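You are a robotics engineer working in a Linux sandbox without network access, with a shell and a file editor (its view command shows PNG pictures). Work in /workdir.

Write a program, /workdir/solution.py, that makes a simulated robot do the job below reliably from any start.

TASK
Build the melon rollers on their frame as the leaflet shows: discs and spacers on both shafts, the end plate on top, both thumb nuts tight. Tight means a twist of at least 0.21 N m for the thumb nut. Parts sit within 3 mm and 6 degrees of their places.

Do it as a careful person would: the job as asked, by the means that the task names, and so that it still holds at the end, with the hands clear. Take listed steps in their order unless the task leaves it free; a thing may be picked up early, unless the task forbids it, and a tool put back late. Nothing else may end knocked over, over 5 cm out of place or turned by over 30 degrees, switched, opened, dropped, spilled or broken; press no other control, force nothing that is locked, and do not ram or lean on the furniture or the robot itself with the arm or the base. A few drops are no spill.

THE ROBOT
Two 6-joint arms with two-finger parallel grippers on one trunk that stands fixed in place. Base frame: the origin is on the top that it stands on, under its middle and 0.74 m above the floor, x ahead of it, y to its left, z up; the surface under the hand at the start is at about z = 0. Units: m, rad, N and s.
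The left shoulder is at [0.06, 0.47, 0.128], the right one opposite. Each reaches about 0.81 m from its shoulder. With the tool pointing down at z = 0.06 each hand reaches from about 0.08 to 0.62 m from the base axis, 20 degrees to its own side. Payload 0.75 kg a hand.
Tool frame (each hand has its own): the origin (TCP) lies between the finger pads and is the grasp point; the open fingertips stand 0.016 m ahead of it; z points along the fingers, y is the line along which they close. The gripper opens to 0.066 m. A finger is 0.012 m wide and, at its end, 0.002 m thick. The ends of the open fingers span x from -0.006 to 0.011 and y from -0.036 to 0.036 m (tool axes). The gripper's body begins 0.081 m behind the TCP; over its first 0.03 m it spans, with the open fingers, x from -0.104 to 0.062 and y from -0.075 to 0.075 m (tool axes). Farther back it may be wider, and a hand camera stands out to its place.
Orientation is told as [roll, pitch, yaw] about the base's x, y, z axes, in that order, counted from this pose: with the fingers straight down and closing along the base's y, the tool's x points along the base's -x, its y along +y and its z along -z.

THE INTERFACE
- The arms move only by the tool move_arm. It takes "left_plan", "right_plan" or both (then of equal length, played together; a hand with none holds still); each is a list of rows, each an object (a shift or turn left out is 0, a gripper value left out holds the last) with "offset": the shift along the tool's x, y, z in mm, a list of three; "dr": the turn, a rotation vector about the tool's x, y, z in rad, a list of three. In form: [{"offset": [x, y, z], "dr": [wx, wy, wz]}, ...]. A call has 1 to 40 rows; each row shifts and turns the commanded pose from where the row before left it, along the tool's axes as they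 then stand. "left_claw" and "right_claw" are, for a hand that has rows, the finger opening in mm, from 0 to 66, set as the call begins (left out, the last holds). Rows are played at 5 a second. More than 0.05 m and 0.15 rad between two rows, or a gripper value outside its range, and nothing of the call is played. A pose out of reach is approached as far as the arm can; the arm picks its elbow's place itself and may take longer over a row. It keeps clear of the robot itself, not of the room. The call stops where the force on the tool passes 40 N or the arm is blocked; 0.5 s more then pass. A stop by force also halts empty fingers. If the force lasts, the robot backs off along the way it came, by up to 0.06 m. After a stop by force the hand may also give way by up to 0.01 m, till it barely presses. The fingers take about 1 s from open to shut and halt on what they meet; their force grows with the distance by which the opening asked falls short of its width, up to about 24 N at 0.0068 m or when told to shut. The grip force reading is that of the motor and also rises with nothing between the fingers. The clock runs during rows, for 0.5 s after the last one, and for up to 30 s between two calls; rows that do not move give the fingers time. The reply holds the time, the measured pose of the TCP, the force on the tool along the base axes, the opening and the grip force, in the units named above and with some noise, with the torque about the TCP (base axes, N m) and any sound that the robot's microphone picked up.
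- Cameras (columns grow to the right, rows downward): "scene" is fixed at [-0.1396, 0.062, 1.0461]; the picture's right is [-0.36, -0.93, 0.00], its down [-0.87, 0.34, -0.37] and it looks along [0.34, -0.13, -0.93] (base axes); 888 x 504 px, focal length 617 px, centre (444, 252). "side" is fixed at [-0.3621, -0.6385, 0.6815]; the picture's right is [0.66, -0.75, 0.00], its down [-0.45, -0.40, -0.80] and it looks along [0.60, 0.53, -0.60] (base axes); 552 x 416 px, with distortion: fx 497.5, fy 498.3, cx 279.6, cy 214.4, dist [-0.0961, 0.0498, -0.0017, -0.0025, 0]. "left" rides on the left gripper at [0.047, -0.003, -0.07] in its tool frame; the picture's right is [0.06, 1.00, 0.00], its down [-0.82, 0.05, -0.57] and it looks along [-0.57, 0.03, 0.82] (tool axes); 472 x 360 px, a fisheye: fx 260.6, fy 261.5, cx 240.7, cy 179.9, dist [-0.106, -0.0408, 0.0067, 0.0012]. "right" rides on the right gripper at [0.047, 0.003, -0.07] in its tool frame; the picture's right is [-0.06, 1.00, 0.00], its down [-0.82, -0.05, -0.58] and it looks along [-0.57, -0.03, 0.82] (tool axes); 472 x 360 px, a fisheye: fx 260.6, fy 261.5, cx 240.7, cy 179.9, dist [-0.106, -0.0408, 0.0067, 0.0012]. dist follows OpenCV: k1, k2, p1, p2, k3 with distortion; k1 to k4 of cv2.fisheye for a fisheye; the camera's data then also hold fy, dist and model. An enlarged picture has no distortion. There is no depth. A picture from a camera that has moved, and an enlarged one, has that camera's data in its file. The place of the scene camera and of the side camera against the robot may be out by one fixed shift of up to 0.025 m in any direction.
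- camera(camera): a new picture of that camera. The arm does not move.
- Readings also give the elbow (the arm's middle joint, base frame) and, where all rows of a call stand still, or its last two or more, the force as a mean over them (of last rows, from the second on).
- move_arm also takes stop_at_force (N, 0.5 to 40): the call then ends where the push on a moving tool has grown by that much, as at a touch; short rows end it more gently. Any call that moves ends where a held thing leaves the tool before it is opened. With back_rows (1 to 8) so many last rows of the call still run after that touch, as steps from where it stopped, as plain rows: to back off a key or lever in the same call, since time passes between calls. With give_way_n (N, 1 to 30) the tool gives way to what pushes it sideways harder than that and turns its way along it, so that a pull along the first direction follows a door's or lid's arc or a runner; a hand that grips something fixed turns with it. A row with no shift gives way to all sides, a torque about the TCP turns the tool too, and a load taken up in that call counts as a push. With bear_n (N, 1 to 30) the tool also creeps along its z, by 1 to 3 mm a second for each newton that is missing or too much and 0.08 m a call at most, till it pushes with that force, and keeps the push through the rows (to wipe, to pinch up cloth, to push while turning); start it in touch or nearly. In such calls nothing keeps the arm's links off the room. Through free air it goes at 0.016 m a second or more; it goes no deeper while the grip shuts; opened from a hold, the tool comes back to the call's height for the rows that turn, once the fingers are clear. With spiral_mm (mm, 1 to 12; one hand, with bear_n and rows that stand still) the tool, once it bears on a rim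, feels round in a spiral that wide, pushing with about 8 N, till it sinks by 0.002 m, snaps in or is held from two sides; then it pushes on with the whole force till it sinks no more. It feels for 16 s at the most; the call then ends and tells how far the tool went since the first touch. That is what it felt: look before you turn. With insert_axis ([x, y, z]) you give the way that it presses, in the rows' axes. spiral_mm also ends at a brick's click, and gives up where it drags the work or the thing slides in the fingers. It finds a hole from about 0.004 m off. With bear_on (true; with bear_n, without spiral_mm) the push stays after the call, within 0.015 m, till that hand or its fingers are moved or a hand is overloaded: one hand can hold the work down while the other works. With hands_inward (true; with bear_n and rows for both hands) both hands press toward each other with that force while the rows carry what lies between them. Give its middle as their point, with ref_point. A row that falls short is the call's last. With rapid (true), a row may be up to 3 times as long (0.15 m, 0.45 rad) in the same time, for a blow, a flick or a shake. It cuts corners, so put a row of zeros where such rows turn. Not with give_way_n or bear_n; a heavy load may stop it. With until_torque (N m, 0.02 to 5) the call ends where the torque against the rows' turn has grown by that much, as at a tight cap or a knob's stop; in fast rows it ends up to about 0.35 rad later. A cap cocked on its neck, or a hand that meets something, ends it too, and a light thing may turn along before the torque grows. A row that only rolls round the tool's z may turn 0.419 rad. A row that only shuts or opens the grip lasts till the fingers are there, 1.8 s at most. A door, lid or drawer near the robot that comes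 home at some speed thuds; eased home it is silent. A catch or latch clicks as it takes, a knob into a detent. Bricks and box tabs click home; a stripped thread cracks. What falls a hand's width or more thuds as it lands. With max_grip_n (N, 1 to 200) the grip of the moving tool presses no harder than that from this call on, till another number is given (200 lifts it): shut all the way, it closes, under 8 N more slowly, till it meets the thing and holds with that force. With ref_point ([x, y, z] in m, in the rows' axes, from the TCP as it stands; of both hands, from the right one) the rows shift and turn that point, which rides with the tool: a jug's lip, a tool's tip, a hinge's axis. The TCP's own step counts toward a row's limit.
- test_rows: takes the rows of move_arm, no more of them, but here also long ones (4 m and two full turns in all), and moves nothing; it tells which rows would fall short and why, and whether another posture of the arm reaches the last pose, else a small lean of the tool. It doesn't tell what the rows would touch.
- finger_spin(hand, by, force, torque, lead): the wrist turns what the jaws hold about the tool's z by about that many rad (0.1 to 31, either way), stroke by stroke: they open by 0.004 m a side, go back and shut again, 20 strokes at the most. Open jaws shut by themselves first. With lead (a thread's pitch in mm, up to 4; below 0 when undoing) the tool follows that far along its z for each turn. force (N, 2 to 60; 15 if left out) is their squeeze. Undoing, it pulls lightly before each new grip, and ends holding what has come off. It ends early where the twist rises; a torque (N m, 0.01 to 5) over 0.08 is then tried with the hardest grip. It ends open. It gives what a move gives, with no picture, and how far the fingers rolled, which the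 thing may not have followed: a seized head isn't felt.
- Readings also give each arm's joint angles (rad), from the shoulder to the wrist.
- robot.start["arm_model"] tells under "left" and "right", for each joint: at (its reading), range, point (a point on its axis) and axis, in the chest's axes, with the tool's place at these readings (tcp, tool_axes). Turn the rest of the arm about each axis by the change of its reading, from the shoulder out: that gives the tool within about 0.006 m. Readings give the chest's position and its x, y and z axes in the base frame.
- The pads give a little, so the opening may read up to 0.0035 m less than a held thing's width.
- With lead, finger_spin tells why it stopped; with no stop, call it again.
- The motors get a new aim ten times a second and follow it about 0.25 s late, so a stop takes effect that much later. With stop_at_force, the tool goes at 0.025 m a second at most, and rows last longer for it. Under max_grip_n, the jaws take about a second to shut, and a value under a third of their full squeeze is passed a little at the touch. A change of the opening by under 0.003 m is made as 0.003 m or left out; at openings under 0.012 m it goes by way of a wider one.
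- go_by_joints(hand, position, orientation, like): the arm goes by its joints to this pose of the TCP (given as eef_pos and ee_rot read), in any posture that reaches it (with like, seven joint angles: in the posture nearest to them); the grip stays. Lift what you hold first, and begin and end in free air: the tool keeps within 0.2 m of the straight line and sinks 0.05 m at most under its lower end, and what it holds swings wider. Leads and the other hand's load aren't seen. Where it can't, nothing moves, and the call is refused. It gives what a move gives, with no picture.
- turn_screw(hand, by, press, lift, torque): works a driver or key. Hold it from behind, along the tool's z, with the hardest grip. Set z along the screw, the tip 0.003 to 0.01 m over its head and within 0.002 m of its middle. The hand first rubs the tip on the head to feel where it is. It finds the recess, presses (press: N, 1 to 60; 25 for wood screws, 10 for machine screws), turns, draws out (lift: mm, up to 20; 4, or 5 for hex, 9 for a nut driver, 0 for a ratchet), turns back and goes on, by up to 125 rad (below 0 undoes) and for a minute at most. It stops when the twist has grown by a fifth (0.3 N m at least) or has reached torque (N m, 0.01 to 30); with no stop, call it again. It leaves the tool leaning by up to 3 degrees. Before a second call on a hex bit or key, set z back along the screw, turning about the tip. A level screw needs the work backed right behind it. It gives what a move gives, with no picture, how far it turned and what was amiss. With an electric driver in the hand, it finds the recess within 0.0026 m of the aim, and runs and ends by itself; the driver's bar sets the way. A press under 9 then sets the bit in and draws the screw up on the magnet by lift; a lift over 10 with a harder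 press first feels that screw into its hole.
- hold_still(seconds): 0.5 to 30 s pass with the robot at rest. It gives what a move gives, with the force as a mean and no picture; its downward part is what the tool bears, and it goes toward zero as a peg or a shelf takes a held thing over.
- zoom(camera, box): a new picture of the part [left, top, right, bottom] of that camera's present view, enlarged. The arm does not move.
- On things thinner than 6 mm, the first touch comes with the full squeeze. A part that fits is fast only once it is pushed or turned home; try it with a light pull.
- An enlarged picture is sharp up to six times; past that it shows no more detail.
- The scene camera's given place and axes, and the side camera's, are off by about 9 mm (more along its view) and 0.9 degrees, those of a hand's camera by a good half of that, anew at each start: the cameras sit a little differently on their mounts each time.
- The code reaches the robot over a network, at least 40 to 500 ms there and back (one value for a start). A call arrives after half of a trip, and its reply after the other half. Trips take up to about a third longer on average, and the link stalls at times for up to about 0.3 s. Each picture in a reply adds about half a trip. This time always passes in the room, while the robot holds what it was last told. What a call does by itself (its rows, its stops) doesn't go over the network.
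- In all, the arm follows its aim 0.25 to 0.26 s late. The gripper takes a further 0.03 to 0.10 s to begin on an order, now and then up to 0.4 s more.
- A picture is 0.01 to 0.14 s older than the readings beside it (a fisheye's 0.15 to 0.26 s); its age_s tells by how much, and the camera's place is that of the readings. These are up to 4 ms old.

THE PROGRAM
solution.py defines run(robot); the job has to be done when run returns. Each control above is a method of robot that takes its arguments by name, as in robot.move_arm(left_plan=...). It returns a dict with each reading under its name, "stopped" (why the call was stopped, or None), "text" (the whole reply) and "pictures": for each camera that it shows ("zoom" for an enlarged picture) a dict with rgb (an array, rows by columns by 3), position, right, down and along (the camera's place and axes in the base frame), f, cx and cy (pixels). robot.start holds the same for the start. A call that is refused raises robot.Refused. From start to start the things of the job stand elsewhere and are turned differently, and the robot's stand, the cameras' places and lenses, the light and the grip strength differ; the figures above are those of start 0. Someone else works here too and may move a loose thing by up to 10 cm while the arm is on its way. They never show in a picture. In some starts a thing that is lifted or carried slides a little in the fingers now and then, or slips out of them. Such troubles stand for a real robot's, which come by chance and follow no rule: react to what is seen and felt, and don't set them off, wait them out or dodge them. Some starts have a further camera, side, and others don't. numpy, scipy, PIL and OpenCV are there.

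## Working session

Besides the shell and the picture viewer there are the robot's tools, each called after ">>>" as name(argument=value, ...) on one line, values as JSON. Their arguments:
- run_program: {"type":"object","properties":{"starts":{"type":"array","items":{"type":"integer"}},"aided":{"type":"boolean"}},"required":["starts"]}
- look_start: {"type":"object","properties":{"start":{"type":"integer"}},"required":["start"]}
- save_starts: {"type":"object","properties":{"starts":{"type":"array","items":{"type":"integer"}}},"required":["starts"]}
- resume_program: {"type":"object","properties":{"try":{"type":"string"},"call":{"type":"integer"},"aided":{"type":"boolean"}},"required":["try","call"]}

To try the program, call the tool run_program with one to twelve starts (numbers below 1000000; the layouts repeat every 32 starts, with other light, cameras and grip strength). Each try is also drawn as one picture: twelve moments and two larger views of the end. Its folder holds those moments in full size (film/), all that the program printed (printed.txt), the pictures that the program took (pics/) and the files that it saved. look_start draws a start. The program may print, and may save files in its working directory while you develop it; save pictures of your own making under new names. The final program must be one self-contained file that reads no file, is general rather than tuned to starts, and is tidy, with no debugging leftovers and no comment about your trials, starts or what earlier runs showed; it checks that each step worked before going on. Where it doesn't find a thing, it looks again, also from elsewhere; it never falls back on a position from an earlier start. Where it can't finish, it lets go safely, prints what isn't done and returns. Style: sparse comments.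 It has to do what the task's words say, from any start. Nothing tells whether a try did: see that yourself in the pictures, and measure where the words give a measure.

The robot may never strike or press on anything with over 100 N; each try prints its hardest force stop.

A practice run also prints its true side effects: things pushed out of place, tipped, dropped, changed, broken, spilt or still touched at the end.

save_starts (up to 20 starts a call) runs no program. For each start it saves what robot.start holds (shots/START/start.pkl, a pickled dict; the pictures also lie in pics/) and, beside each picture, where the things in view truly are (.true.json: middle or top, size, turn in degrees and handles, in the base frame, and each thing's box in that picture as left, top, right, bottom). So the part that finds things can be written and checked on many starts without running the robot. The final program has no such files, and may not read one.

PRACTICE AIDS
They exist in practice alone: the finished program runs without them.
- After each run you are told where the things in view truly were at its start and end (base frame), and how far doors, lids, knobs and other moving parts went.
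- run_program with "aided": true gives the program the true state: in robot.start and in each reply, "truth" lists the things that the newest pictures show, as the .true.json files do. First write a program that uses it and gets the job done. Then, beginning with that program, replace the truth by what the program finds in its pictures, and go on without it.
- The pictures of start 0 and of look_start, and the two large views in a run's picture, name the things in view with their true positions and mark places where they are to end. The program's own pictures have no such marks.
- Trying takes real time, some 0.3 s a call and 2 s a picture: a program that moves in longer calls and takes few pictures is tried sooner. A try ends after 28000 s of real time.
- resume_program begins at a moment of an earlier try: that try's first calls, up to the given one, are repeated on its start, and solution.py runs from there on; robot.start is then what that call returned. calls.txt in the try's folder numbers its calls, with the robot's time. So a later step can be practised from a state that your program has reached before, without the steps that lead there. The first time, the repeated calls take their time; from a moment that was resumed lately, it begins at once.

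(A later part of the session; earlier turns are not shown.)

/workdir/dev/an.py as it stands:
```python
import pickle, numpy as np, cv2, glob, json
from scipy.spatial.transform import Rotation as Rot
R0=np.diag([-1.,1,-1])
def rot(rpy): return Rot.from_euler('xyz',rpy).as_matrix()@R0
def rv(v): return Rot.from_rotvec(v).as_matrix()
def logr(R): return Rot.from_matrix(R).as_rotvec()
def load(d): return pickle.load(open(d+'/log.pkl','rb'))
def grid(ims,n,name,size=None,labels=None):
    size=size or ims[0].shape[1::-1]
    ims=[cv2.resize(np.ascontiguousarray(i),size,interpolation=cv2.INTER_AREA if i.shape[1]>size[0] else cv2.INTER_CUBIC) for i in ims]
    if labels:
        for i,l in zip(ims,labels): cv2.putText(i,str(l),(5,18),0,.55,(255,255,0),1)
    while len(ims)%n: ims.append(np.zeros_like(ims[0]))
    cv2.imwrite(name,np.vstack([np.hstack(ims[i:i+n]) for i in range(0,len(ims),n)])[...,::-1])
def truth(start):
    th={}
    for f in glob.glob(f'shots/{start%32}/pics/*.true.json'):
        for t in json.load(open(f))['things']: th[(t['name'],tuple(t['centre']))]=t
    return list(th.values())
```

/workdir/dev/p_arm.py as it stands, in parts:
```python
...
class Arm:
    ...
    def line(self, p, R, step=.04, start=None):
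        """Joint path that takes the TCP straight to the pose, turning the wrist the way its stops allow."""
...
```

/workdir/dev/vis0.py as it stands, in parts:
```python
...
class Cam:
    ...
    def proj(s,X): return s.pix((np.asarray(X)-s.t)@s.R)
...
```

```bash
cd /workdir; python3 -c "
import sys; sys.path.insert(0,'dev')
from an import *
fs=['runs/010_start0/pics/056_zoom.png','runs/010_start0/pics/059_zoom.png']+sorted(glob.glob('runs/011_start0/pics/*.png'))+['runs/010_start0/pics/054_zoom.png']
grid([cv2.imread(f)[...,::-1] for f in fs],3,'tmp/a.png',(480,400),[f[5:8]+f[-13:] for f in fs])
a=cv2.imread('runs/011_start0/film/11_77s.png'); print(a.shape)
"; ls runs/011_start0/film
```

```text
(400, 640, 3)
00_0s.png
01_7s.png
02_13s.png
03_25s.png
04_31s.png
05_39s.png
06_45s.png
07_51s.png
08_56s.png
09_69s.png
10_77s.png
11_77s.png
```

View /workdir/tmp/a.png

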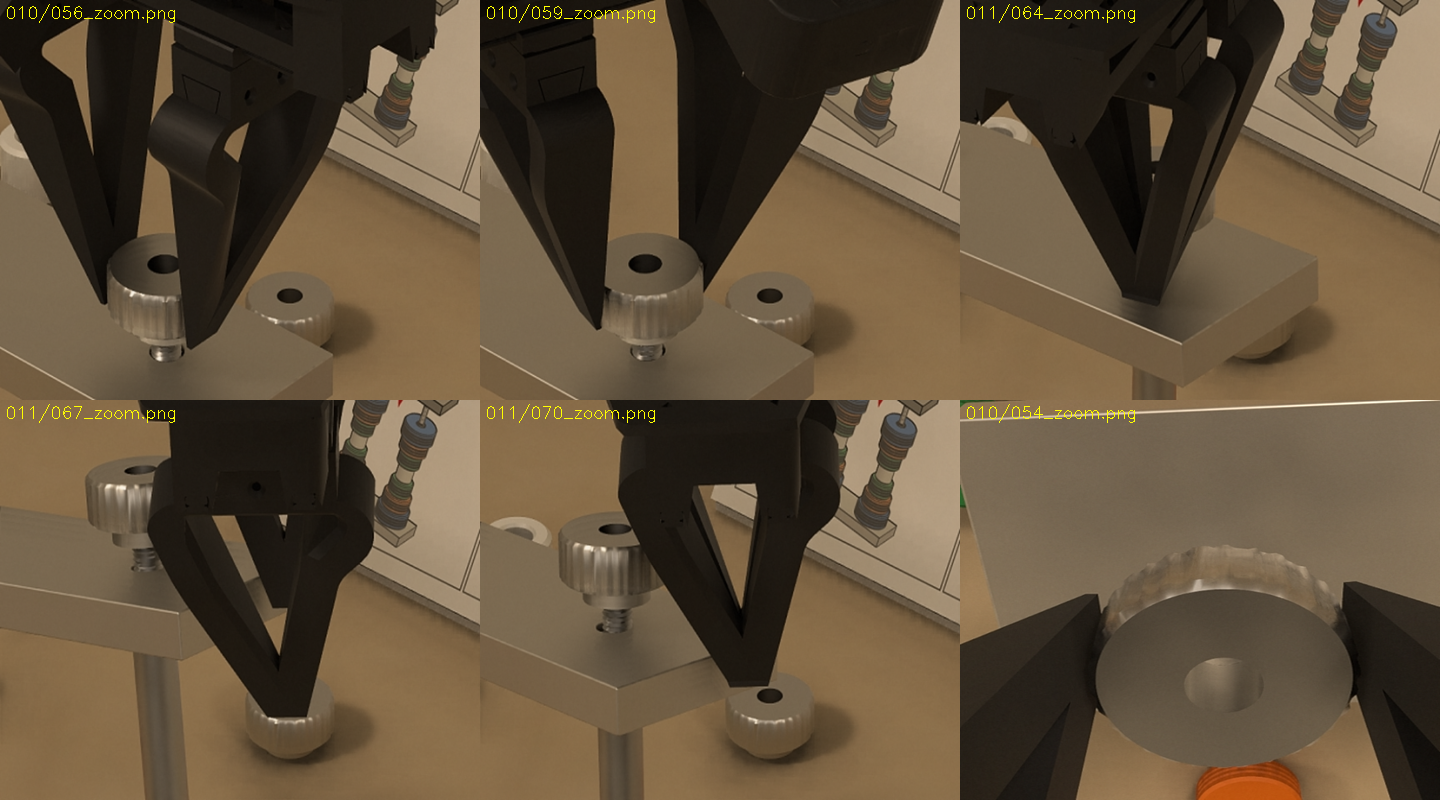

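```bash
cd /workdir; cat > solution.py <<'EOF'
import numpy as np
np.set_printoptions(linewidth=200,suppress=True,precision=1)
def sh(tag,r):
    print(tag,r['time'],np.array(r['right_eef_pos'])*1e3,r['right_ee_rot'],'F',r['right_contact_force'],'T',r['right_ft_torque'][2],'w',r['right_gripper_width'],'j6',r['right_joint angles'][-1],r['stopped'])
def run(robot):
    print(robot.start["right joints allow a turn about the tool's z of"])
    sh('s',robot.start)
    z=lambda: robot.zoom(camera='side',box=[245,135,305,185])
    for i in range(4):
        r=robot.move_arm(right_plan=[{'dr':[0,0,.2]}]*2); sh('fw',r); z()
    r=robot.move_arm(right_plan=[{}]*4,right_claw=50); sh('open',r); z()
    r=robot.move_arm(right_plan=[{'dr':[0,0,-.4]}]*8); sh('back',r); z()
    r=robot.move_arm(right_plan=[{}]*5,right_claw=0,max_grip_n=10); sh('shut',r); z()
    for i in range(4):
        r=robot.move_arm(right_plan=[{'dr':[0,0,.2]}]*4); sh('fw',r); z()
EOF
cat > dev/pz.py <<'EOF'
import sys; from an import *
d=sorted(glob.glob('runs/*'))[-1] if len(sys.argv)<2 or sys.argv[1]=='-' else sys.argv[1]
fs=sorted(f for f in glob.glob(d+'/pics/*.png') if not f.split('/')[-1].startswith('000'))
if len(sys.argv)>2: fs=eval('fs['+sys.argv[2]+']')
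grid([cv2.imread(f)[...,::-1] for f in fs],4,'tmp/a.png',(360,300),[f.split('/')[-1][:-4] for f in fs])
EOF
```

```text
(no output)
```

>>> resume_program(try="runs/010_start0", call=46)

```text
start 0: the program ran to its end; ended at 78 s after 22 calls; force stops 0; side effects: roll nut b is still touched; picture: runs/012_start0/film.png
truly, at the start (base frame, m): large disc middle [0.068, -0.318, 0.009], turned 75.0 degrees; large disc middle [0.183, 0.231, 0.009], turned -59.0 degrees; medium disc middle [0.154, -0.344, 0.009], turned -88.0 degrees; medium disc middle [0.251, 0.117, 0.009], turned -142.0 degrees; small disc middle [0.353, 0.149, 0.009], turned -31.0 degrees; small disc middle [0.354, -0.49, 0.009], turned 153.0 degrees; spacer sleeve middle [0.432, 0.166, 0.01], turned 151.0 degrees; spacer sleeve middle [0.156, 0.363, 0.01], turned -83.0 degrees; small disc middle [0.238, -0.167, 0.009], turned 10.0 degrees; small disc middle [0.234, -0.236, 0.009], turned 53.0 degrees; medium disc middle [0.043, 0.294, 0.009], turned -42.0 degrees; medium disc middle [0.412, -0.087, 0.009], turned 121.0 degrees; large disc middle [0.4, 0.276, 0.009], turned -25.0 degrees; large disc middle [0.396, -0.235, 0.009], turned -74.0 degrees; end plate middle [0.32, -0.042, 0.006], turned -84.0 degrees; thumb nut middle [0.422, 0.036, 0.009], turned 8.0 degrees
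truly, at the end (base frame, m): large disc middle [0.068, -0.318, 0.009], turned 75.0 degrees; large disc middle [0.183, 0.231, 0.009], turned -59.0 degrees; medium disc middle [0.154, -0.344, 0.009], turned -88.0 degrees; medium disc middle [0.251, 0.117, 0.009], turned -142.0 degrees; small disc middle [0.353, 0.149, 0.009], turned -31.0 degrees; small disc middle [0.354, -0.49, 0.009], turned 153.0 degrees; spacer sleeve middle [0.432, 0.166, 0.01], turned 151.0 degrees; spacer sleeve middle [0.156, 0.363, 0.01], turned -83.0 degrees; small disc middle [0.238, -0.167, 0.009], turned 10.0 degrees; small disc middle [0.234, -0.236, 0.009], turned 53.0 degrees; medium disc middle [0.043, 0.294, 0.009], turned -42.0 degrees; medium disc middle [0.412, -0.087, 0.009], turned 121.0 degrees; large disc middle [0.4, 0.276, 0.009], turned -25.0 degrees; large disc middle [0.396, -0.235, 0.009], turned -74.0 degrees; end plate middle [0.225, -0.05, 0.142], turned -91.0 degrees; thumb nut middle [0.422, 0.036, 0.009], turned 8.0 degrees
[1.745, -4.189]
s 59.7 [228.1 -94.3 175.6] [-0.014, -0.019, 0.009] F [2.8, 6.5, 9.0] T -0.02 w 0.0291 j6 1.154 None
fw 60.7 [228.1 -94.6 175.4] [-0.005, -0.021, -0.38] F [4.3, 9.4, 8.9] T 0.07 w 0.0291 j6 1.541 None
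fw 62.0 [228.  -94.8 175.3] [0.005, -0.019, -0.789] F [3.2, 8.5, 8.1] T 0.05 w 0.0291 j6 1.95 None
fw 63.2 [228.  -95.1 175.1] [0.01, -0.018, -1.185] F [3.1, 2.8, 4.5] T 0.04 w 0.0291 j6 2.347 None
fw 64.3 [227.7 -95.1 175. ] [0.018, -0.012, -1.585] F [5.1, 7.7, 7.8] T 0.06 w 0.0291 j6 2.747 None
open 66.5 [227.7 -95.1 175.2] [0.017, -0.01, -1.59] F [-2.3, -4.7, -3.2] T 0.02 w 0.05 j6 2.751 None
back 68.8 [227.9 -94.3 174.1] [-0.019, 0.007, 1.592] F [0.8, 1.0, 0.5] T -0.02 w 0.05 j6 -0.429 None
shut 71.6 [227.6 -94.7 174.1] [-0.019, 0.009, 1.606] F [3.1, 2.2, 1.6] T -0.01 w 0.0294 j6 -0.442 None
fw 73.1 [227.  -94.8 174. ] [-0.019, -0.005, 0.819] F [-0.6, -1.0, -0.9] T 0.04 w 0.0294 j6 0.344 None
fw 74.6 [226.6 -94.6 173.8] [-0.009, -0.017, 0.019] F [0.4, -0.8, 0.0] T 0.09 w 0.0294 j6 1.145 None
fw 76.2 [226.6 -94.4 173.7] [0.007, -0.019, -0.784] F [1.9, 4.3, 0.1] T 0.07 w 0.0294 j6 1.948 None
fw 77.7 [226.7 -94.5 173.6] [0.018, -0.008, -1.579] F [0.6, 0.4, 0.7] T 0.02 w 0.0294 j6 2.745 None
```

```bash
cd /workdir; python3 dev/pz.py
```

```text
(no output)
```

View /workdir/tmp/a.png

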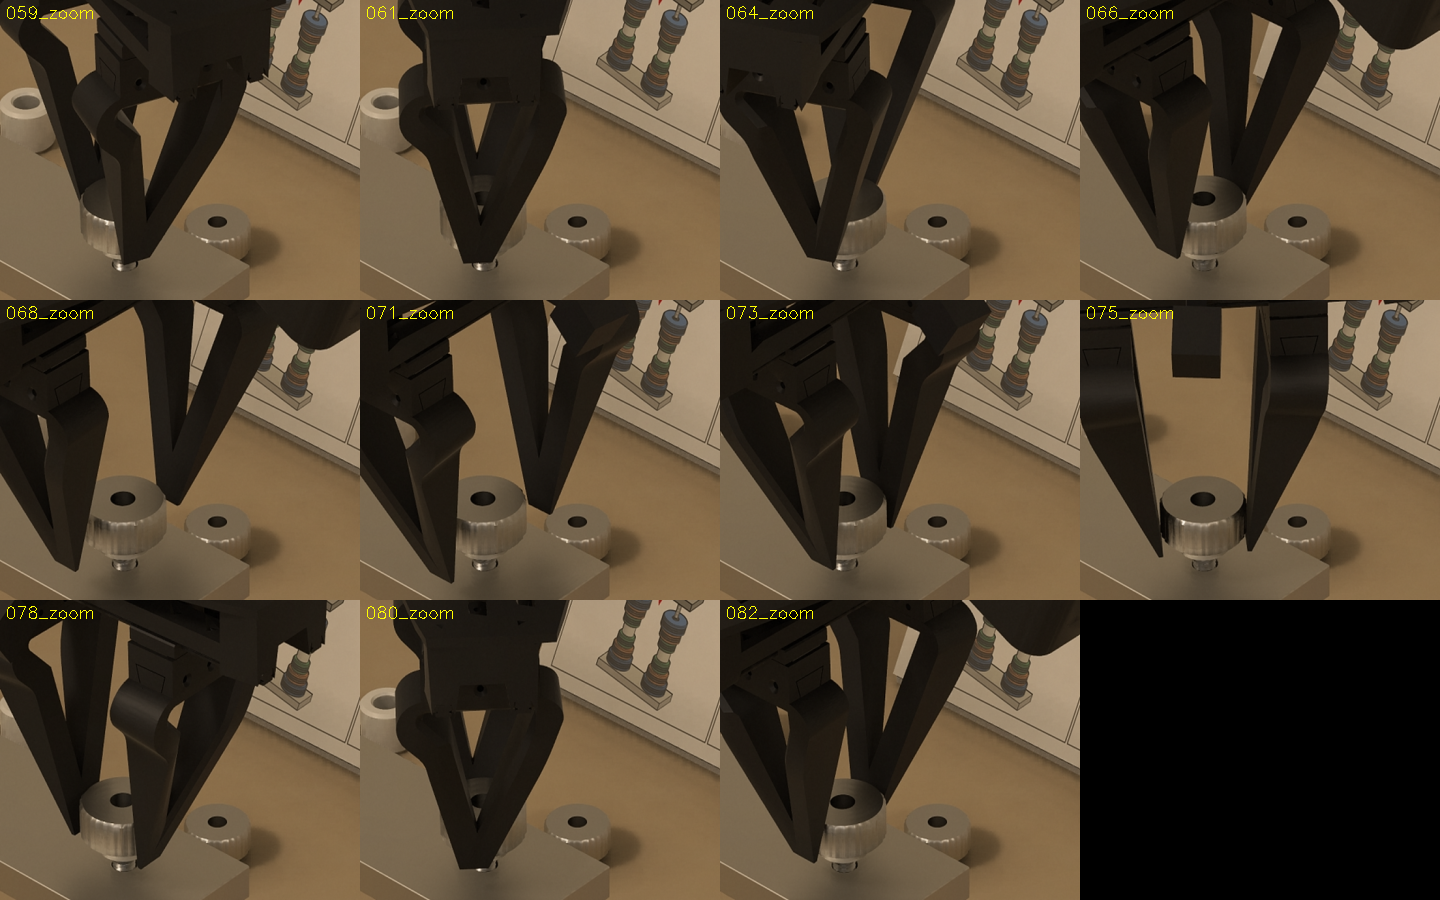

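```bash
cd /workdir; tail -2 runs/012_start0/calls.txt; cat > solution.py <<'EOF'
import numpy as np
np.set_printoptions(linewidth=200,suppress=True,precision=1)
def sh(tag,r):
    print(tag,r['time'],np.array(r['right_eef_pos'])*1e3,'F',r['right_contact_force'],'T',r['right_ft_torque'][2],'w',r['right_gripper_width'],'j6',r['right_joint angles'][-1],(r['stopped'] or '')[:150],r.get('sound',''))
def run(robot):
    z=lambda: robot.zoom(camera='side',box=[245,135,305,185])
    r=robot.start; print(r["right joints allow a turn about the tool's z of"])
    for i in range(10):
        r=robot.move_arm(right_plan=[{}]*2,right_claw=44)
        j=r['right_joint angles'][-1]; n=int((j+2.8)/.41)+1
        r=robot.move_arm(right_plan=[{'dr':[0,0,-(j+2.8)/n]}]*n)
        r=robot.move_arm(right_plan=[{}]*2,right_claw=0,max_grip_n=200)
        r=robot.move_arm(right_plan=[{'dr':[0,0,.4],'offset':[0,0,.08]}]*14,until_torque=.15); sh('fw',r); z()
        if r['stopped']: break
    print(r['text'][-250:])
    for i in range(8):
        r=robot.move_arm(right_plan=[{'dr':[0,0,.05]},{},{},{}]); sh('fw',r)
    z()
EOF
```

```text
67 77.7 s move_arm
68 77.8 s zoom
```

>>> resume_program(try="runs/012_start0", call=67)

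```text
start 0: the program ran to its end; ended at 148 s after 39 calls; force stops 0; side effects: roll nut b is still touched; picture: runs/013_start0/film.png
truly, at the start (base frame, m): large disc middle [0.068, -0.318, 0.009], turned 75.0 degrees; large disc middle [0.183, 0.231, 0.009], turned -59.0 degrees; medium disc middle [0.154, -0.344, 0.009], turned -88.0 degrees; medium disc middle [0.251, 0.117, 0.009], turned -142.0 degrees; small disc middle [0.353, 0.149, 0.009], turned -31.0 degrees; small disc middle [0.354, -0.49, 0.009], turned 153.0 degrees; spacer sleeve middle [0.432, 0.166, 0.01], turned 151.0 degrees; spacer sleeve middle [0.156, 0.363, 0.01], turned -83.0 degrees; small disc middle [0.238, -0.167, 0.009], turned 10.0 degrees; small disc middle [0.234, -0.236, 0.009], turned 53.0 degrees; medium disc middle [0.043, 0.294, 0.009], turned -42.0 degrees; medium disc middle [0.412, -0.087, 0.009], turned 121.0 degrees; large disc middle [0.4, 0.276, 0.009], turned -25.0 degrees; large disc middle [0.396, -0.235, 0.009], turned -74.0 degrees; end plate middle [0.32, -0.042, 0.006], turned -84.0 degrees; thumb nut middle [0.422, 0.036, 0.009], turned 8.0 degrees
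truly, at the end (base frame, m): large disc middle [0.068, -0.318, 0.009], turned 75.0 degrees; large disc middle [0.183, 0.231, 0.009], turned -59.0 degrees; medium disc middle [0.154, -0.344, 0.009], turned -88.0 degrees; medium disc middle [0.251, 0.117, 0.009], turned -142.0 degrees; small disc middle [0.353, 0.149, 0.009], turned -31.0 degrees; small disc middle [0.354, -0.49, 0.009], turned 153.0 degrees; spacer sleeve middle [0.432, 0.166, 0.01], turned 151.0 degrees; spacer sleeve middle [0.156, 0.363, 0.01], turned -83.0 degrees; small disc middle [0.238, -0.167, 0.009], turned 10.0 degrees; small disc middle [0.234, -0.236, 0.009], turned 53.0 degrees; medium disc middle [0.043, 0.294, 0.009], turned -42.0 degrees; medium disc middle [0.412, -0.087, 0.009], turned 121.0 degrees; large disc middle [0.4, 0.276, 0.009], turned -25.0 degrees; large disc middle [0.396, -0.235, 0.009], turned -74.0 degrees; end plate middle [0.226, -0.05, 0.142], turned -91.0 degrees; thumb nut middle [0.422, 0.036, 0.009], turned 8.0 degrees
[0.175, -5.76]
fw 87.1 [227.1 -94.9 173.2] F [1.9, 2.8, 1.1] T -0.01 w 0.0284 j6 2.789  
fw 96.8 [227.1 -94.6 171.9] F [-0.6, -0.8, 0.3] T 0.01 w 0.0285 j6 2.798  
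fw 106.3 [226.9 -94.7 169.9] F [3.4, 6.5, 5.9] T 0.0 w 0.0291 j6 2.789  
fw 116.7 [227.3 -94.5 169.2] F [4.0, 6.6, 2.9] T 0.01 w 0.0283 j6 2.791  
fw 126.7 [227.7 -94.  168.6] F [4.2, 6.1, 3.8] T 0.05 w 0.0285 j6 2.796  
fw 137.1 [227.3 -93.6 167.1] F [-2.0, -4.3, 0.1] T -0.09 w 0.0283 j6 2.777 stopped in row 14 (right hand): the torque grew by the amount asked; the commanded pose is now the measured one 
t the tool's z of: [0.175, -5.76]
chest position: [-0.0001, 0.0002, 0.128]
chest axes: [[1.0, 0.0, 0.0], [0.0, 1.0, 0.0], [0.0, 0.0, 1.0]]
stopped in row 14 (right hand): the torque grew by the amount asked; the commanded pose is now the measured one
fw 138.6 [227.2 -93.5 167.1] F [-0.9, -3.1, 0.0] T 0.27 w 0.0283 j6 2.803  
fw 140.0 [226.9 -93.5 167.2] F [-1.9, -5.4, 0.0] T 0.34 w 0.0284 j6 2.85  
fw 141.5 [227.2 -93.1 167.1] F [1.5, 3.1, 2.4] T 0.18 w 0.0284 j6 2.904  
fw 142.9 [227.2 -93.  167.1] F [-0.3, -3.4, -0.5] T 0.3 w 0.0286 j6 2.948  
fw 144.3 [227.3 -92.9 167.1] F [-1.5, -3.4, -0.1] T 0.3 w 0.0287 j6 2.997  
fw 145.7 [227.3 -92.5 167.2] F [0.7, 3.7, 0.5] T 0.32 w 0.0288 j6 3.042  
fw 146.5 [227.3 -92.5 167.2] F [0.2, 2.6, -0.3] T 0.26 w 0.0288 j6 3.046  
fw 147.9 [227.7 -92.6 167.2] F [-2.0, 1.3, -0.1] T 0.19 w 0.0288 j6 3.046
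```

```bash
cd /workdir; python3 dev/pz.py
```

```text
(no output)
```

View /workdir/tmp/a.png

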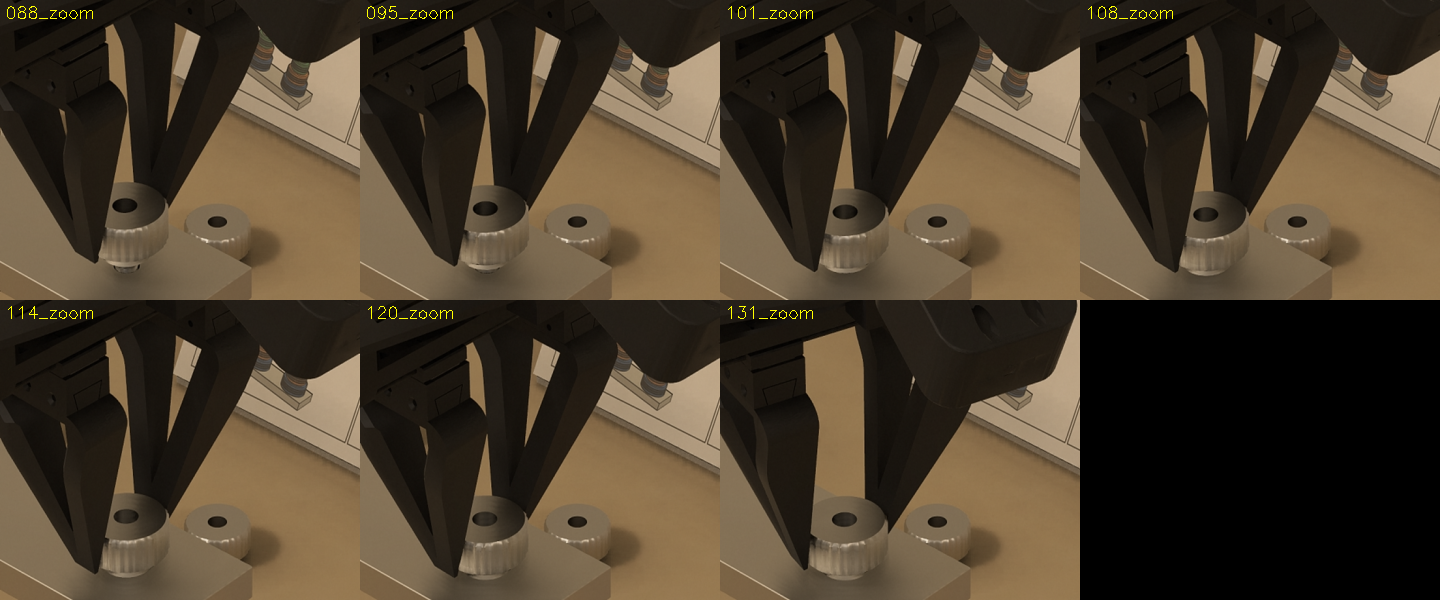

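```bash
cd /workdir; tail -3 runs/013_start0/calls.txt; cat > solution.py <<'EOF'
import numpy as np
np.set_printoptions(linewidth=200,suppress=True,precision=1)
def sh(tag,r):
    print(tag,r['time'],np.array(r['right_eef_pos'])*1e3,'F',r['right_contact_force'],'T',r['right_ft_torque'][2],'w',r['right_gripper_width'],r['right_grasp_force'],'j6',r['right_joint angles'][-1],(r['stopped'] or '')[:250],r.get('sound',''))
def run(robot):
    z=lambda: robot.zoom(camera='right',box=[190,110,290,190])
    r=robot.start
    r=robot.move_arm(right_plan=[{}]*2,right_claw=44)
    r=robot.move_arm(right_plan=[{'dr':[0,0,-.4]}]*10); sh('b',r)
    r=robot.move_arm(right_plan=[{}]*4,right_claw=0); sh('g',r); z()
    for i in range(10):
        r=robot.move_arm(right_plan=[{'dr':[0,0,.03 if i<4 else .1]},{}]); sh('fw',r); robot.zoom(camera='side',box=[255,150,285,180])
    r=robot.move_arm(right_plan=[{}]*2,right_claw=44)
    r=robot.move_arm(right_plan=[{'dr':[0,0,-.4]}]*2); sh('b',r)
    r=robot.finger_spin(hand='right',by=6,force=24,torque=.4,lead=1.25); sh('spin',r); print({k:v for k,v in r.items() if not k.startswith(('left','right','chest','text','pict','truth'))})
    robot.zoom(camera='side',box=[255,150,285,180])
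EOF
```

```text
104 146.5 s move_arm
105 147.9 s move_arm
106 148.0 s zoom
```

>>> resume_program(try="runs/013_start0", call=105)

```text
start 0: the program ran to its end; ended at 184 s after 28 calls; force stops 0; side effects: none; picture: runs/014_start0/film.png
truly, at the start (base frame, m): large disc middle [0.068, -0.318, 0.009], turned 75.0 degrees; large disc middle [0.183, 0.231, 0.009], turned -59.0 degrees; medium disc middle [0.154, -0.344, 0.009], turned -88.0 degrees; medium disc middle [0.251, 0.117, 0.009], turned -142.0 degrees; small disc middle [0.353, 0.149, 0.009], turned -31.0 degrees; small disc middle [0.354, -0.49, 0.009], turned 153.0 degrees; spacer sleeve middle [0.432, 0.166, 0.01], turned 151.0 degrees; spacer sleeve middle [0.156, 0.363, 0.01], turned -83.0 degrees; small disc middle [0.238, -0.167, 0.009], turned 10.0 degrees; small disc middle [0.234, -0.236, 0.009], turned 53.0 degrees; medium disc middle [0.043, 0.294, 0.009], turned -42.0 degrees; medium disc middle [0.412, -0.087, 0.009], turned 121.0 degrees; large disc middle [0.4, 0.276, 0.009], turned -25.0 degrees; large disc middle [0.396, -0.235, 0.009], turned -74.0 degrees; end plate middle [0.32, -0.042, 0.006], turned -84.0 degrees; thumb nut middle [0.422, 0.036, 0.009], turned 8.0 degrees
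truly, at the end (base frame, m): large disc middle [0.068, -0.318, 0.009], turned 75.0 degrees; large disc middle [0.183, 0.231, 0.009], turned -59.0 degrees; medium disc middle [0.154, -0.344, 0.009], turned -88.0 degrees; medium disc middle [0.251, 0.117, 0.009], turned -142.0 degrees; small disc middle [0.353, 0.149, 0.009], turned -31.0 degrees; small disc middle [0.354, -0.49, 0.009], turned 153.0 degrees; spacer sleeve middle [0.432, 0.166, 0.01], turned 151.0 degrees; spacer sleeve middle [0.156, 0.363, 0.01], turned -83.0 degrees; small disc middle [0.238, -0.167, 0.009], turned 10.0 degrees; small disc middle [0.234, -0.236, 0.009], turned 53.0 degrees; medium disc middle [0.043, 0.294, 0.009], turned -42.0 degrees; medium disc middle [0.412, -0.087, 0.009], turned 121.0 degrees; large disc middle [0.4, 0.276, 0.009], turned -25.0 degrees; large disc middle [0.396, -0.235, 0.009], turned -74.0 degrees; end plate middle [0.226, -0.049, 0.142], turned -90.0 degrees; thumb nut middle [0.422, 0.036, 0.009], turned 8.0 degrees
b 151.7 [230.4 -94.6 166.9] F [1.3, 3.8, 1.5] T 0.02 w 0.0438 0.2 j6 -0.929  
g 153.5 [229.9 -94.8 167.1] F [-0.8, 1.6, 0.2] T -0.02 w 0.0287 24.1 j6 -0.939  
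fw 154.7 [229.8 -94.9 167. ] F [1.3, 3.3, 2.5] T 0.07 w 0.0285 23.3 j6 -0.918  
fw 155.8 [229.6 -94.9 166.9] F [-1.1, -2.4, 0.6] T 0.16 w 0.0284 23.6 j6 -0.894  
fw 156.9 [229.5 -95.  166.9] F [-2.2, -5.3, 1.1] T 0.23 w 0.0283 24.2 j6 -0.867  
fw 158.1 [229.4 -94.9 166.9] F [-0.4, 0.2, 1.1] T 0.27 w 0.0283 24.2 j6 -0.841  
fw 159.2 [229.4 -94.9 166.9] F [-1.6, -1.6, 1.4] T 0.41 w 0.0285 24.6 j6 -0.756  
fw 160.4 [229.4 -95.6 166.8] F [0.2, 1.3, 4.2] T 0.4 w 0.0289 24.2 j6 -0.651  
fw 161.7 [229.5 -97.  166.8] F [-0.3, -3.2, 2.2] T 0.15 w 0.0287 23.6 j6 -0.536  
fw 162.8 [229.3 -97.3 167.3] F [0.3, 0.9, 8.0] T 0.27 w 0.0282 24.5 j6 -0.442  
fw 164.0 [229.  -97.9 167.7] F [-0.9, -3.8, 6.6] T 0.4 w 0.0281 24.2 j6 -0.349  
fw 165.1 [229.  -98.8 168.4] F [-1.1, -5.3, 7.9] T 0.32 w 0.0275 23.9 j6 -0.241  
b 167.9 [229.7 -96.6 168.4] F [-2.8, -3.0, 1.4] T 0.0 w 0.0445 0.0 j6 -1.011  
spin 183.4 [225.4 -99.4 169.7] F [-1.9, -3.7, -3.0] T -0.05 w 0.0444 0.0 j6 0.305 the twist at the wrist rose to the torque asked for 
{'stopped': 'the twist at the wrist rose to the torque asked for', 'time': 183.4, 'fingers rolled': 0.733, 'strokes': 2}
```

```bash
cd /workdir; python3 dev/pz.py
```

```text
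(no output)
```

View /workdir/tmp/a.png

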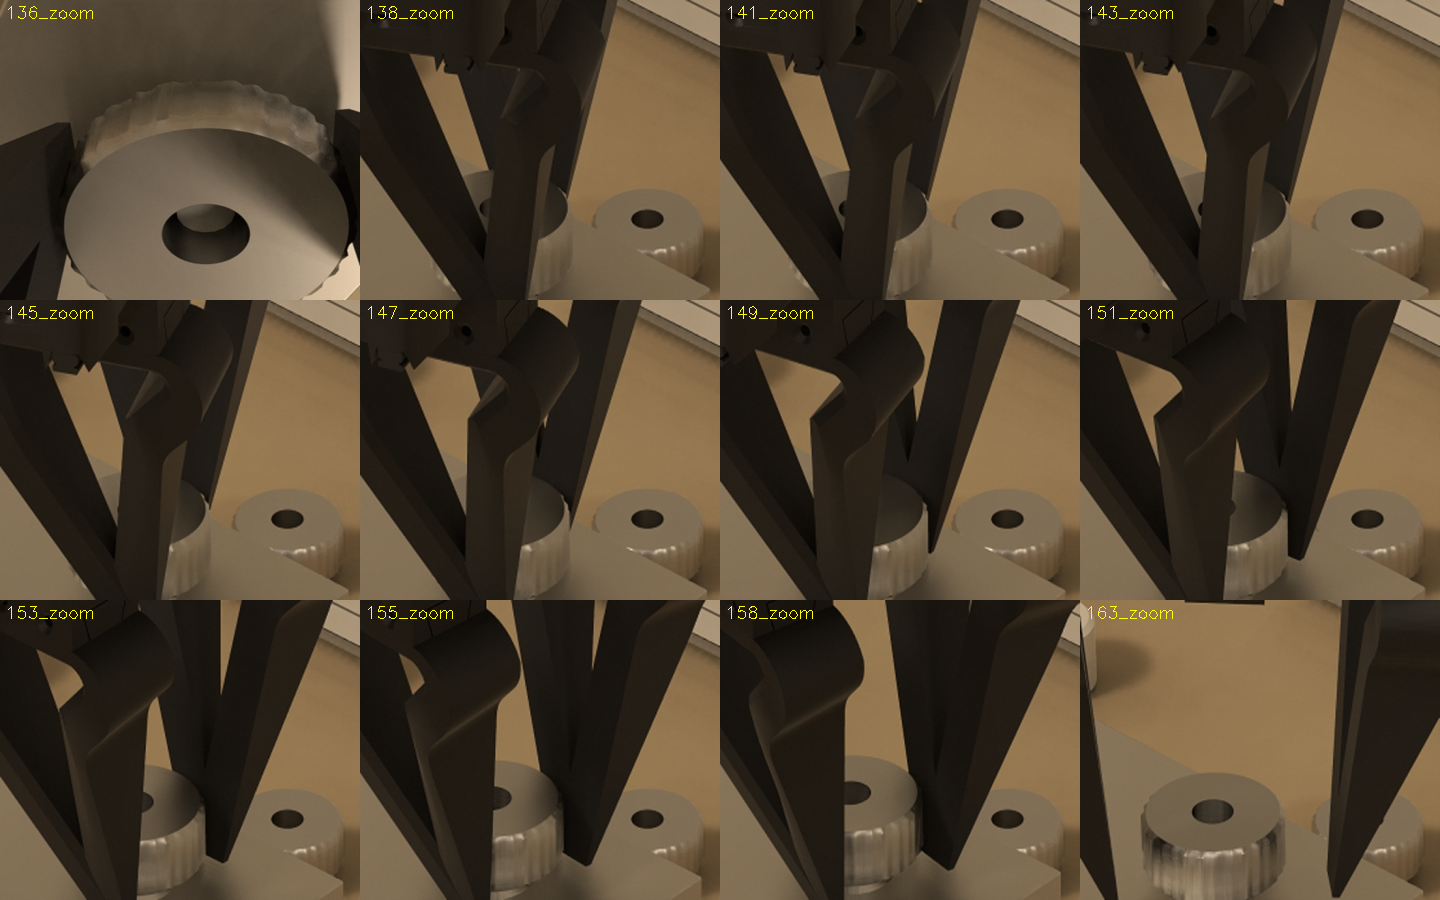

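```bash
cd /workdir; cat dev/fr.py | head -50; python3 - <<'EOF'
import json
d=json.load(open('shots/3/pics/000_scene.true.json')); print(d.keys()); print(d['things'][0]); print([ (k,v) for k,v in d.items() if k!='things'])
EOF
ls tmp
```

```text
from ba2 import *
import PIL.Image, PIL.ImageDraw
IDX=[0,1,3,4,5,6]
def ik(m,p,R,q):
    q=np.array(q,float)
    for i in range(8):
        A,P,t,Rt=joints(m,q); J=np.vstack([np.cross(A,t-P).T,A.T])
        q[IDX]+=np.linalg.solve(J.T@J+1e-6*np.eye(6),J.T@np.r_[p-t,logr(R@Rt.T)])
    return q[IDX],J
if __name__=='__main__':
  np.set_printoptions(linewidth=200,suppress=True)
  s,L=load('runs/005_start0'); M=[l for l in L if l['kind']=='move' and l['h']=='right']
  D=[]
  for l in M:
    h=l['h']; r=l['r']; m=s['arm_model'][h]; q0=r[h+'_joint angles']
    qc,J=ik(m,l['cp'],l['cR'],q0); qm,J=ik(m,np.array(r[h+'_eef_pos']),rot(r[h+'_ee_rot']),q0)
    D.append((qc,qm,J.T@np.r_[r[h+'_contact_force'],r[h+'_ft_torque']]))
  D=np.array(D); print(((D[:,0]-D[:,1])*1000).std(0))
  for j in range(6): print(j,np.polyfit((D[:,0,j]-D[:,1,j]),D[:,2,j],1), np.corrcoef((D[:,0,j]-D[:,1,j]),D[:,2,j])[0,1].round(2))
  img=np.full((900,1400,3),255,np.uint8)
  for k,j in enumerate((0,1,2,4)):
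    for c,col in ((0,(0,0,255)),(1,(255,0,0))):
      y=(D[:76,c,j]-D[0,0,j])*1000
      cv2.polylines(img,[np.int32(np.c_[np.arange(76)*18+10,110+k*220-y*3.5])],False,col,1)
      for i in range(76): cv2.circle(img,(i*18+10,int(110+k*220-y[i]*3.5)),2,col,-1)
  cv2.imwrite('tmp/a.png',img)
  for st in (0,2):
    s,L=load(f'runs/006_start{st}'); prev={}
    for l in [l for l in L if l['kind']=='move' and l['h']=='right'][:26]:
      h=l['h']; r=l['r']; m=s['arm_model'][h]; q0=r[h+'_joint angles']
      qc,J=ik(m,l['cp'],l['cR'],q0); qm,J=ik(m,np.array(r[h+'_eef_pos']),rot(r[h+'_ee_rot']),q0)
      if h in prev: print(st,np.round((qc-prev[h])*1000).astype(int),np.round((qc-qm)*1000,0).astype(int),(J.T@np.r_[r[h+'_contact_force'],r[h+'_ft_torque']]).round(1))
      prev[h]=qc
dict_keys(['time_s', 'things'])
{'name': 'large disc', 'centre': [0.356, -0.377, 0.009], 'size': [0.052, 0.052, 0.017], 'yaw': -159.0, 'tilt': 0, 'foot_top_z': [0.0, 0.017], 'box': [468, 101, 488, 122]}
[('time_s', 0.0)]
a.png
ba0.pkl
ba2.pkl
ba6.pkl
lay.png
lay.py
m0.png
m1.png
m2.png
m3.png
```

```bash
cd /workdir; cat > dev/sc.py <<'EOF'
from vis0 import *
def scene(st,name='scene'):
    s=pickle.load(open(f'shots/{st}/start.pkl','rb')); cam=Cam(s['pictures'][name])
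    T=[t for t in json.load(open(f'shots/{st}/pics/000_{name}.true.json'))['things'] if 'disc' in t['name']]
    X=np.array([t['centre'] for t in T]); B=np.array([t['box'] for t in T],float); uv=(B[:,:2]+B[:,2:])/2-.5
    R0,t0=cam.R.copy(),cam.t.copy()
    def f(x):
        cam.R=rv(x[3:])@R0; cam.t=t0+x[:3]
        return np.r_[(cam.proj(X)-uv).ravel(),x[:3]/.02,x[3:]/.03]
    r=least_squares(f,np.zeros(6),loss='soft_l1'); f(r.x); return cam
def top(cam,z,x0,x1,y0,y1,res):
    X,Y=np.meshgrid(np.arange(x1,x0,-res),np.arange(y1,y0,-res),indexing='ij')
    uv=cam.proj(np.stack([X,Y,X*0+z],-1)).astype(np.float32)
    return cv2.remap(np.ascontiguousarray(cam.rgb),uv[...,0],uv[...,1],cv2.INTER_CUBIC)
if __name__=='__main__':
    ims=[]
    for st in range(32):
        im=top(scene(st),.012,.05,.45,-.22,.22,.002)
        for x in (.15,.25,.35): cv2.line(im,(0,int((.45-x)/.002)),(8,int((.45-x)/.002)),(255,0,0),1)
        ims.append(im)
    grid(ims,8,'tmp/a.png',labels=list(range(32)))
EOF
python3 dev/sc.py
```

```text
Traceback (most recent call last):
  File "/workdir/dev/sc.py", line 18, in <module>
    im=top(scene(st),.012,.05,.45,-.22,.22,.002)
           ~~~~~^^^^
  File "/workdir/dev/sc.py", line 5, in scene
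    X=np.array([t['centre'] for t in T]); B=np.array([t['box'] for t in T],float); uv=(B[:,:2]+B[:,2:])/2-.5
                                                      ~^^^^^^^
KeyError: 'box'
```

View /workdir/tmp/a.png

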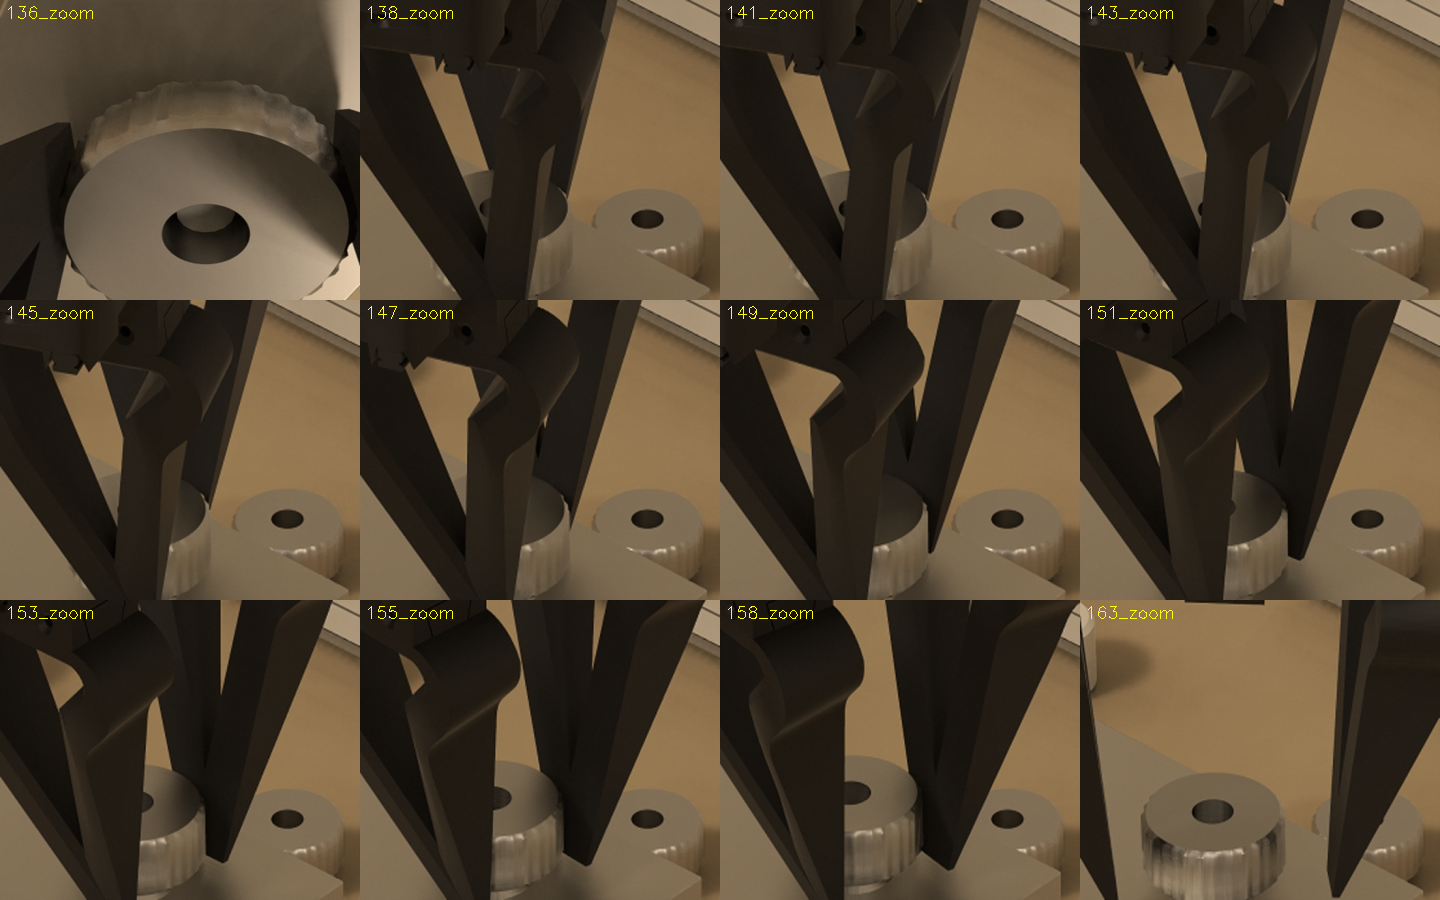

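```bash
cd /workdir; sed -i "s/if 'disc' in t\['name'\]\]/if 'disc' in t['name'] and 'box' in t]/" dev/sc.py; python3 dev/sc.py && echo ok
```

```text
ok
```

View /workdir/tmp/a.png

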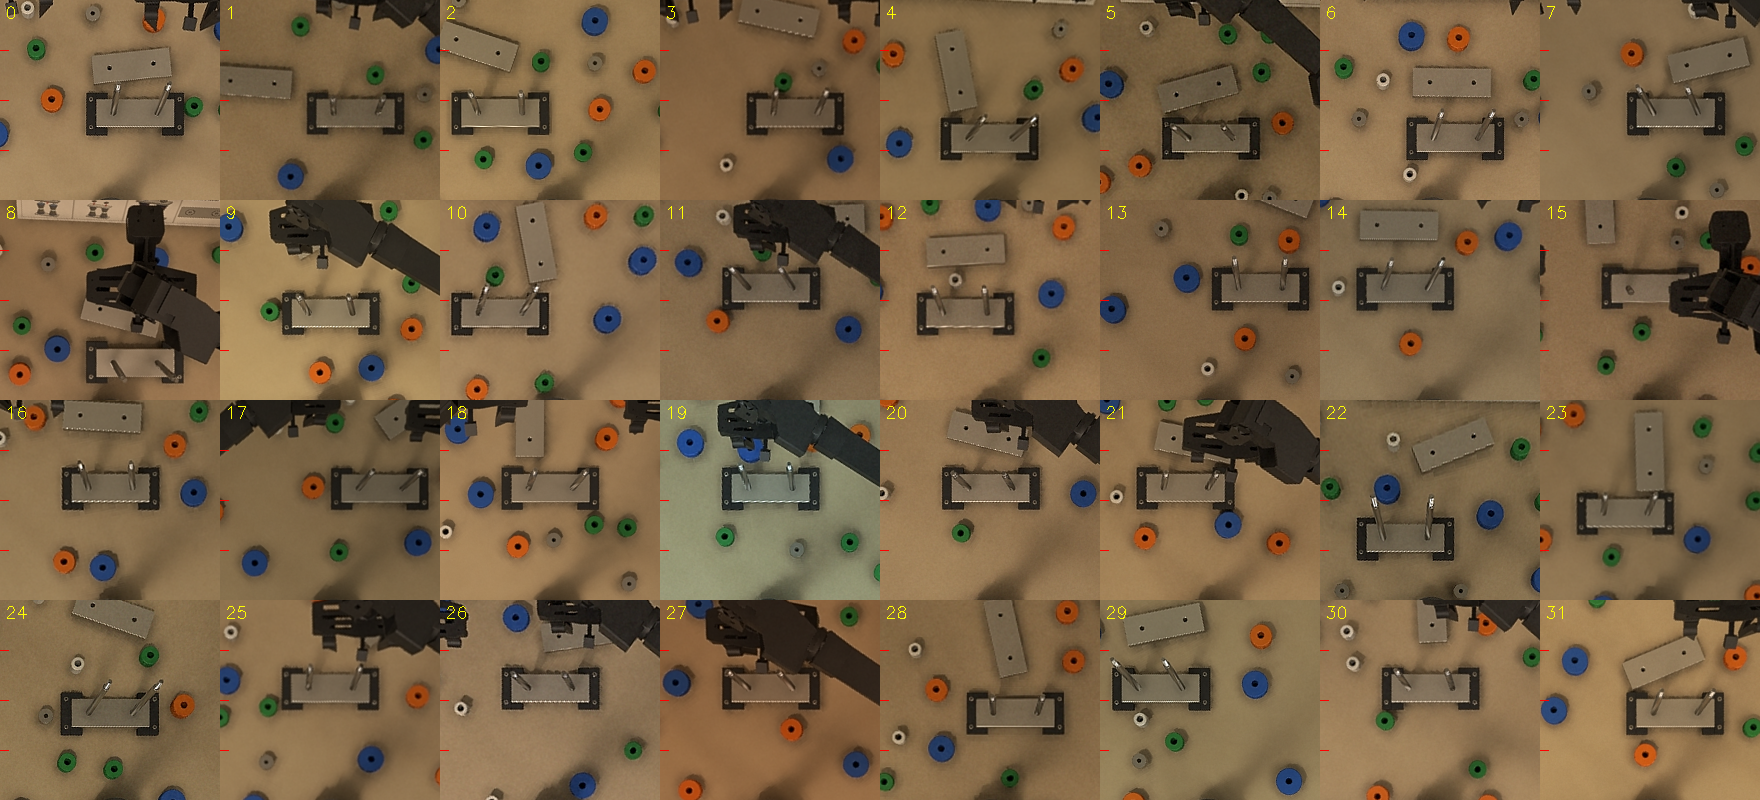

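```bash
cd /workdir; python3 - <<'EOF'
import sys; sys.path.insert(0,'dev')
from sc import *
ims=[]
for st in (1,3,4,5,8,9,10,12,13,17,19,22,24,26,29,30):
    im=top(scene(st),.0,-.2,.8,-.7,.7,.0032)
    for t in truth(st):
        cv2.circle(im,(int((.7-t['centre'][1])/.0032),int((.8-t['centre'][0])/.0032)),2,(255,0,255),-1)
    ims.append(im)
grid(ims,4,'tmp/a.png',labels=(1,3,4,5,8,9,10,12,13,17,19,22,24,26,29,30))
EOF
```

```text
(no output)
```

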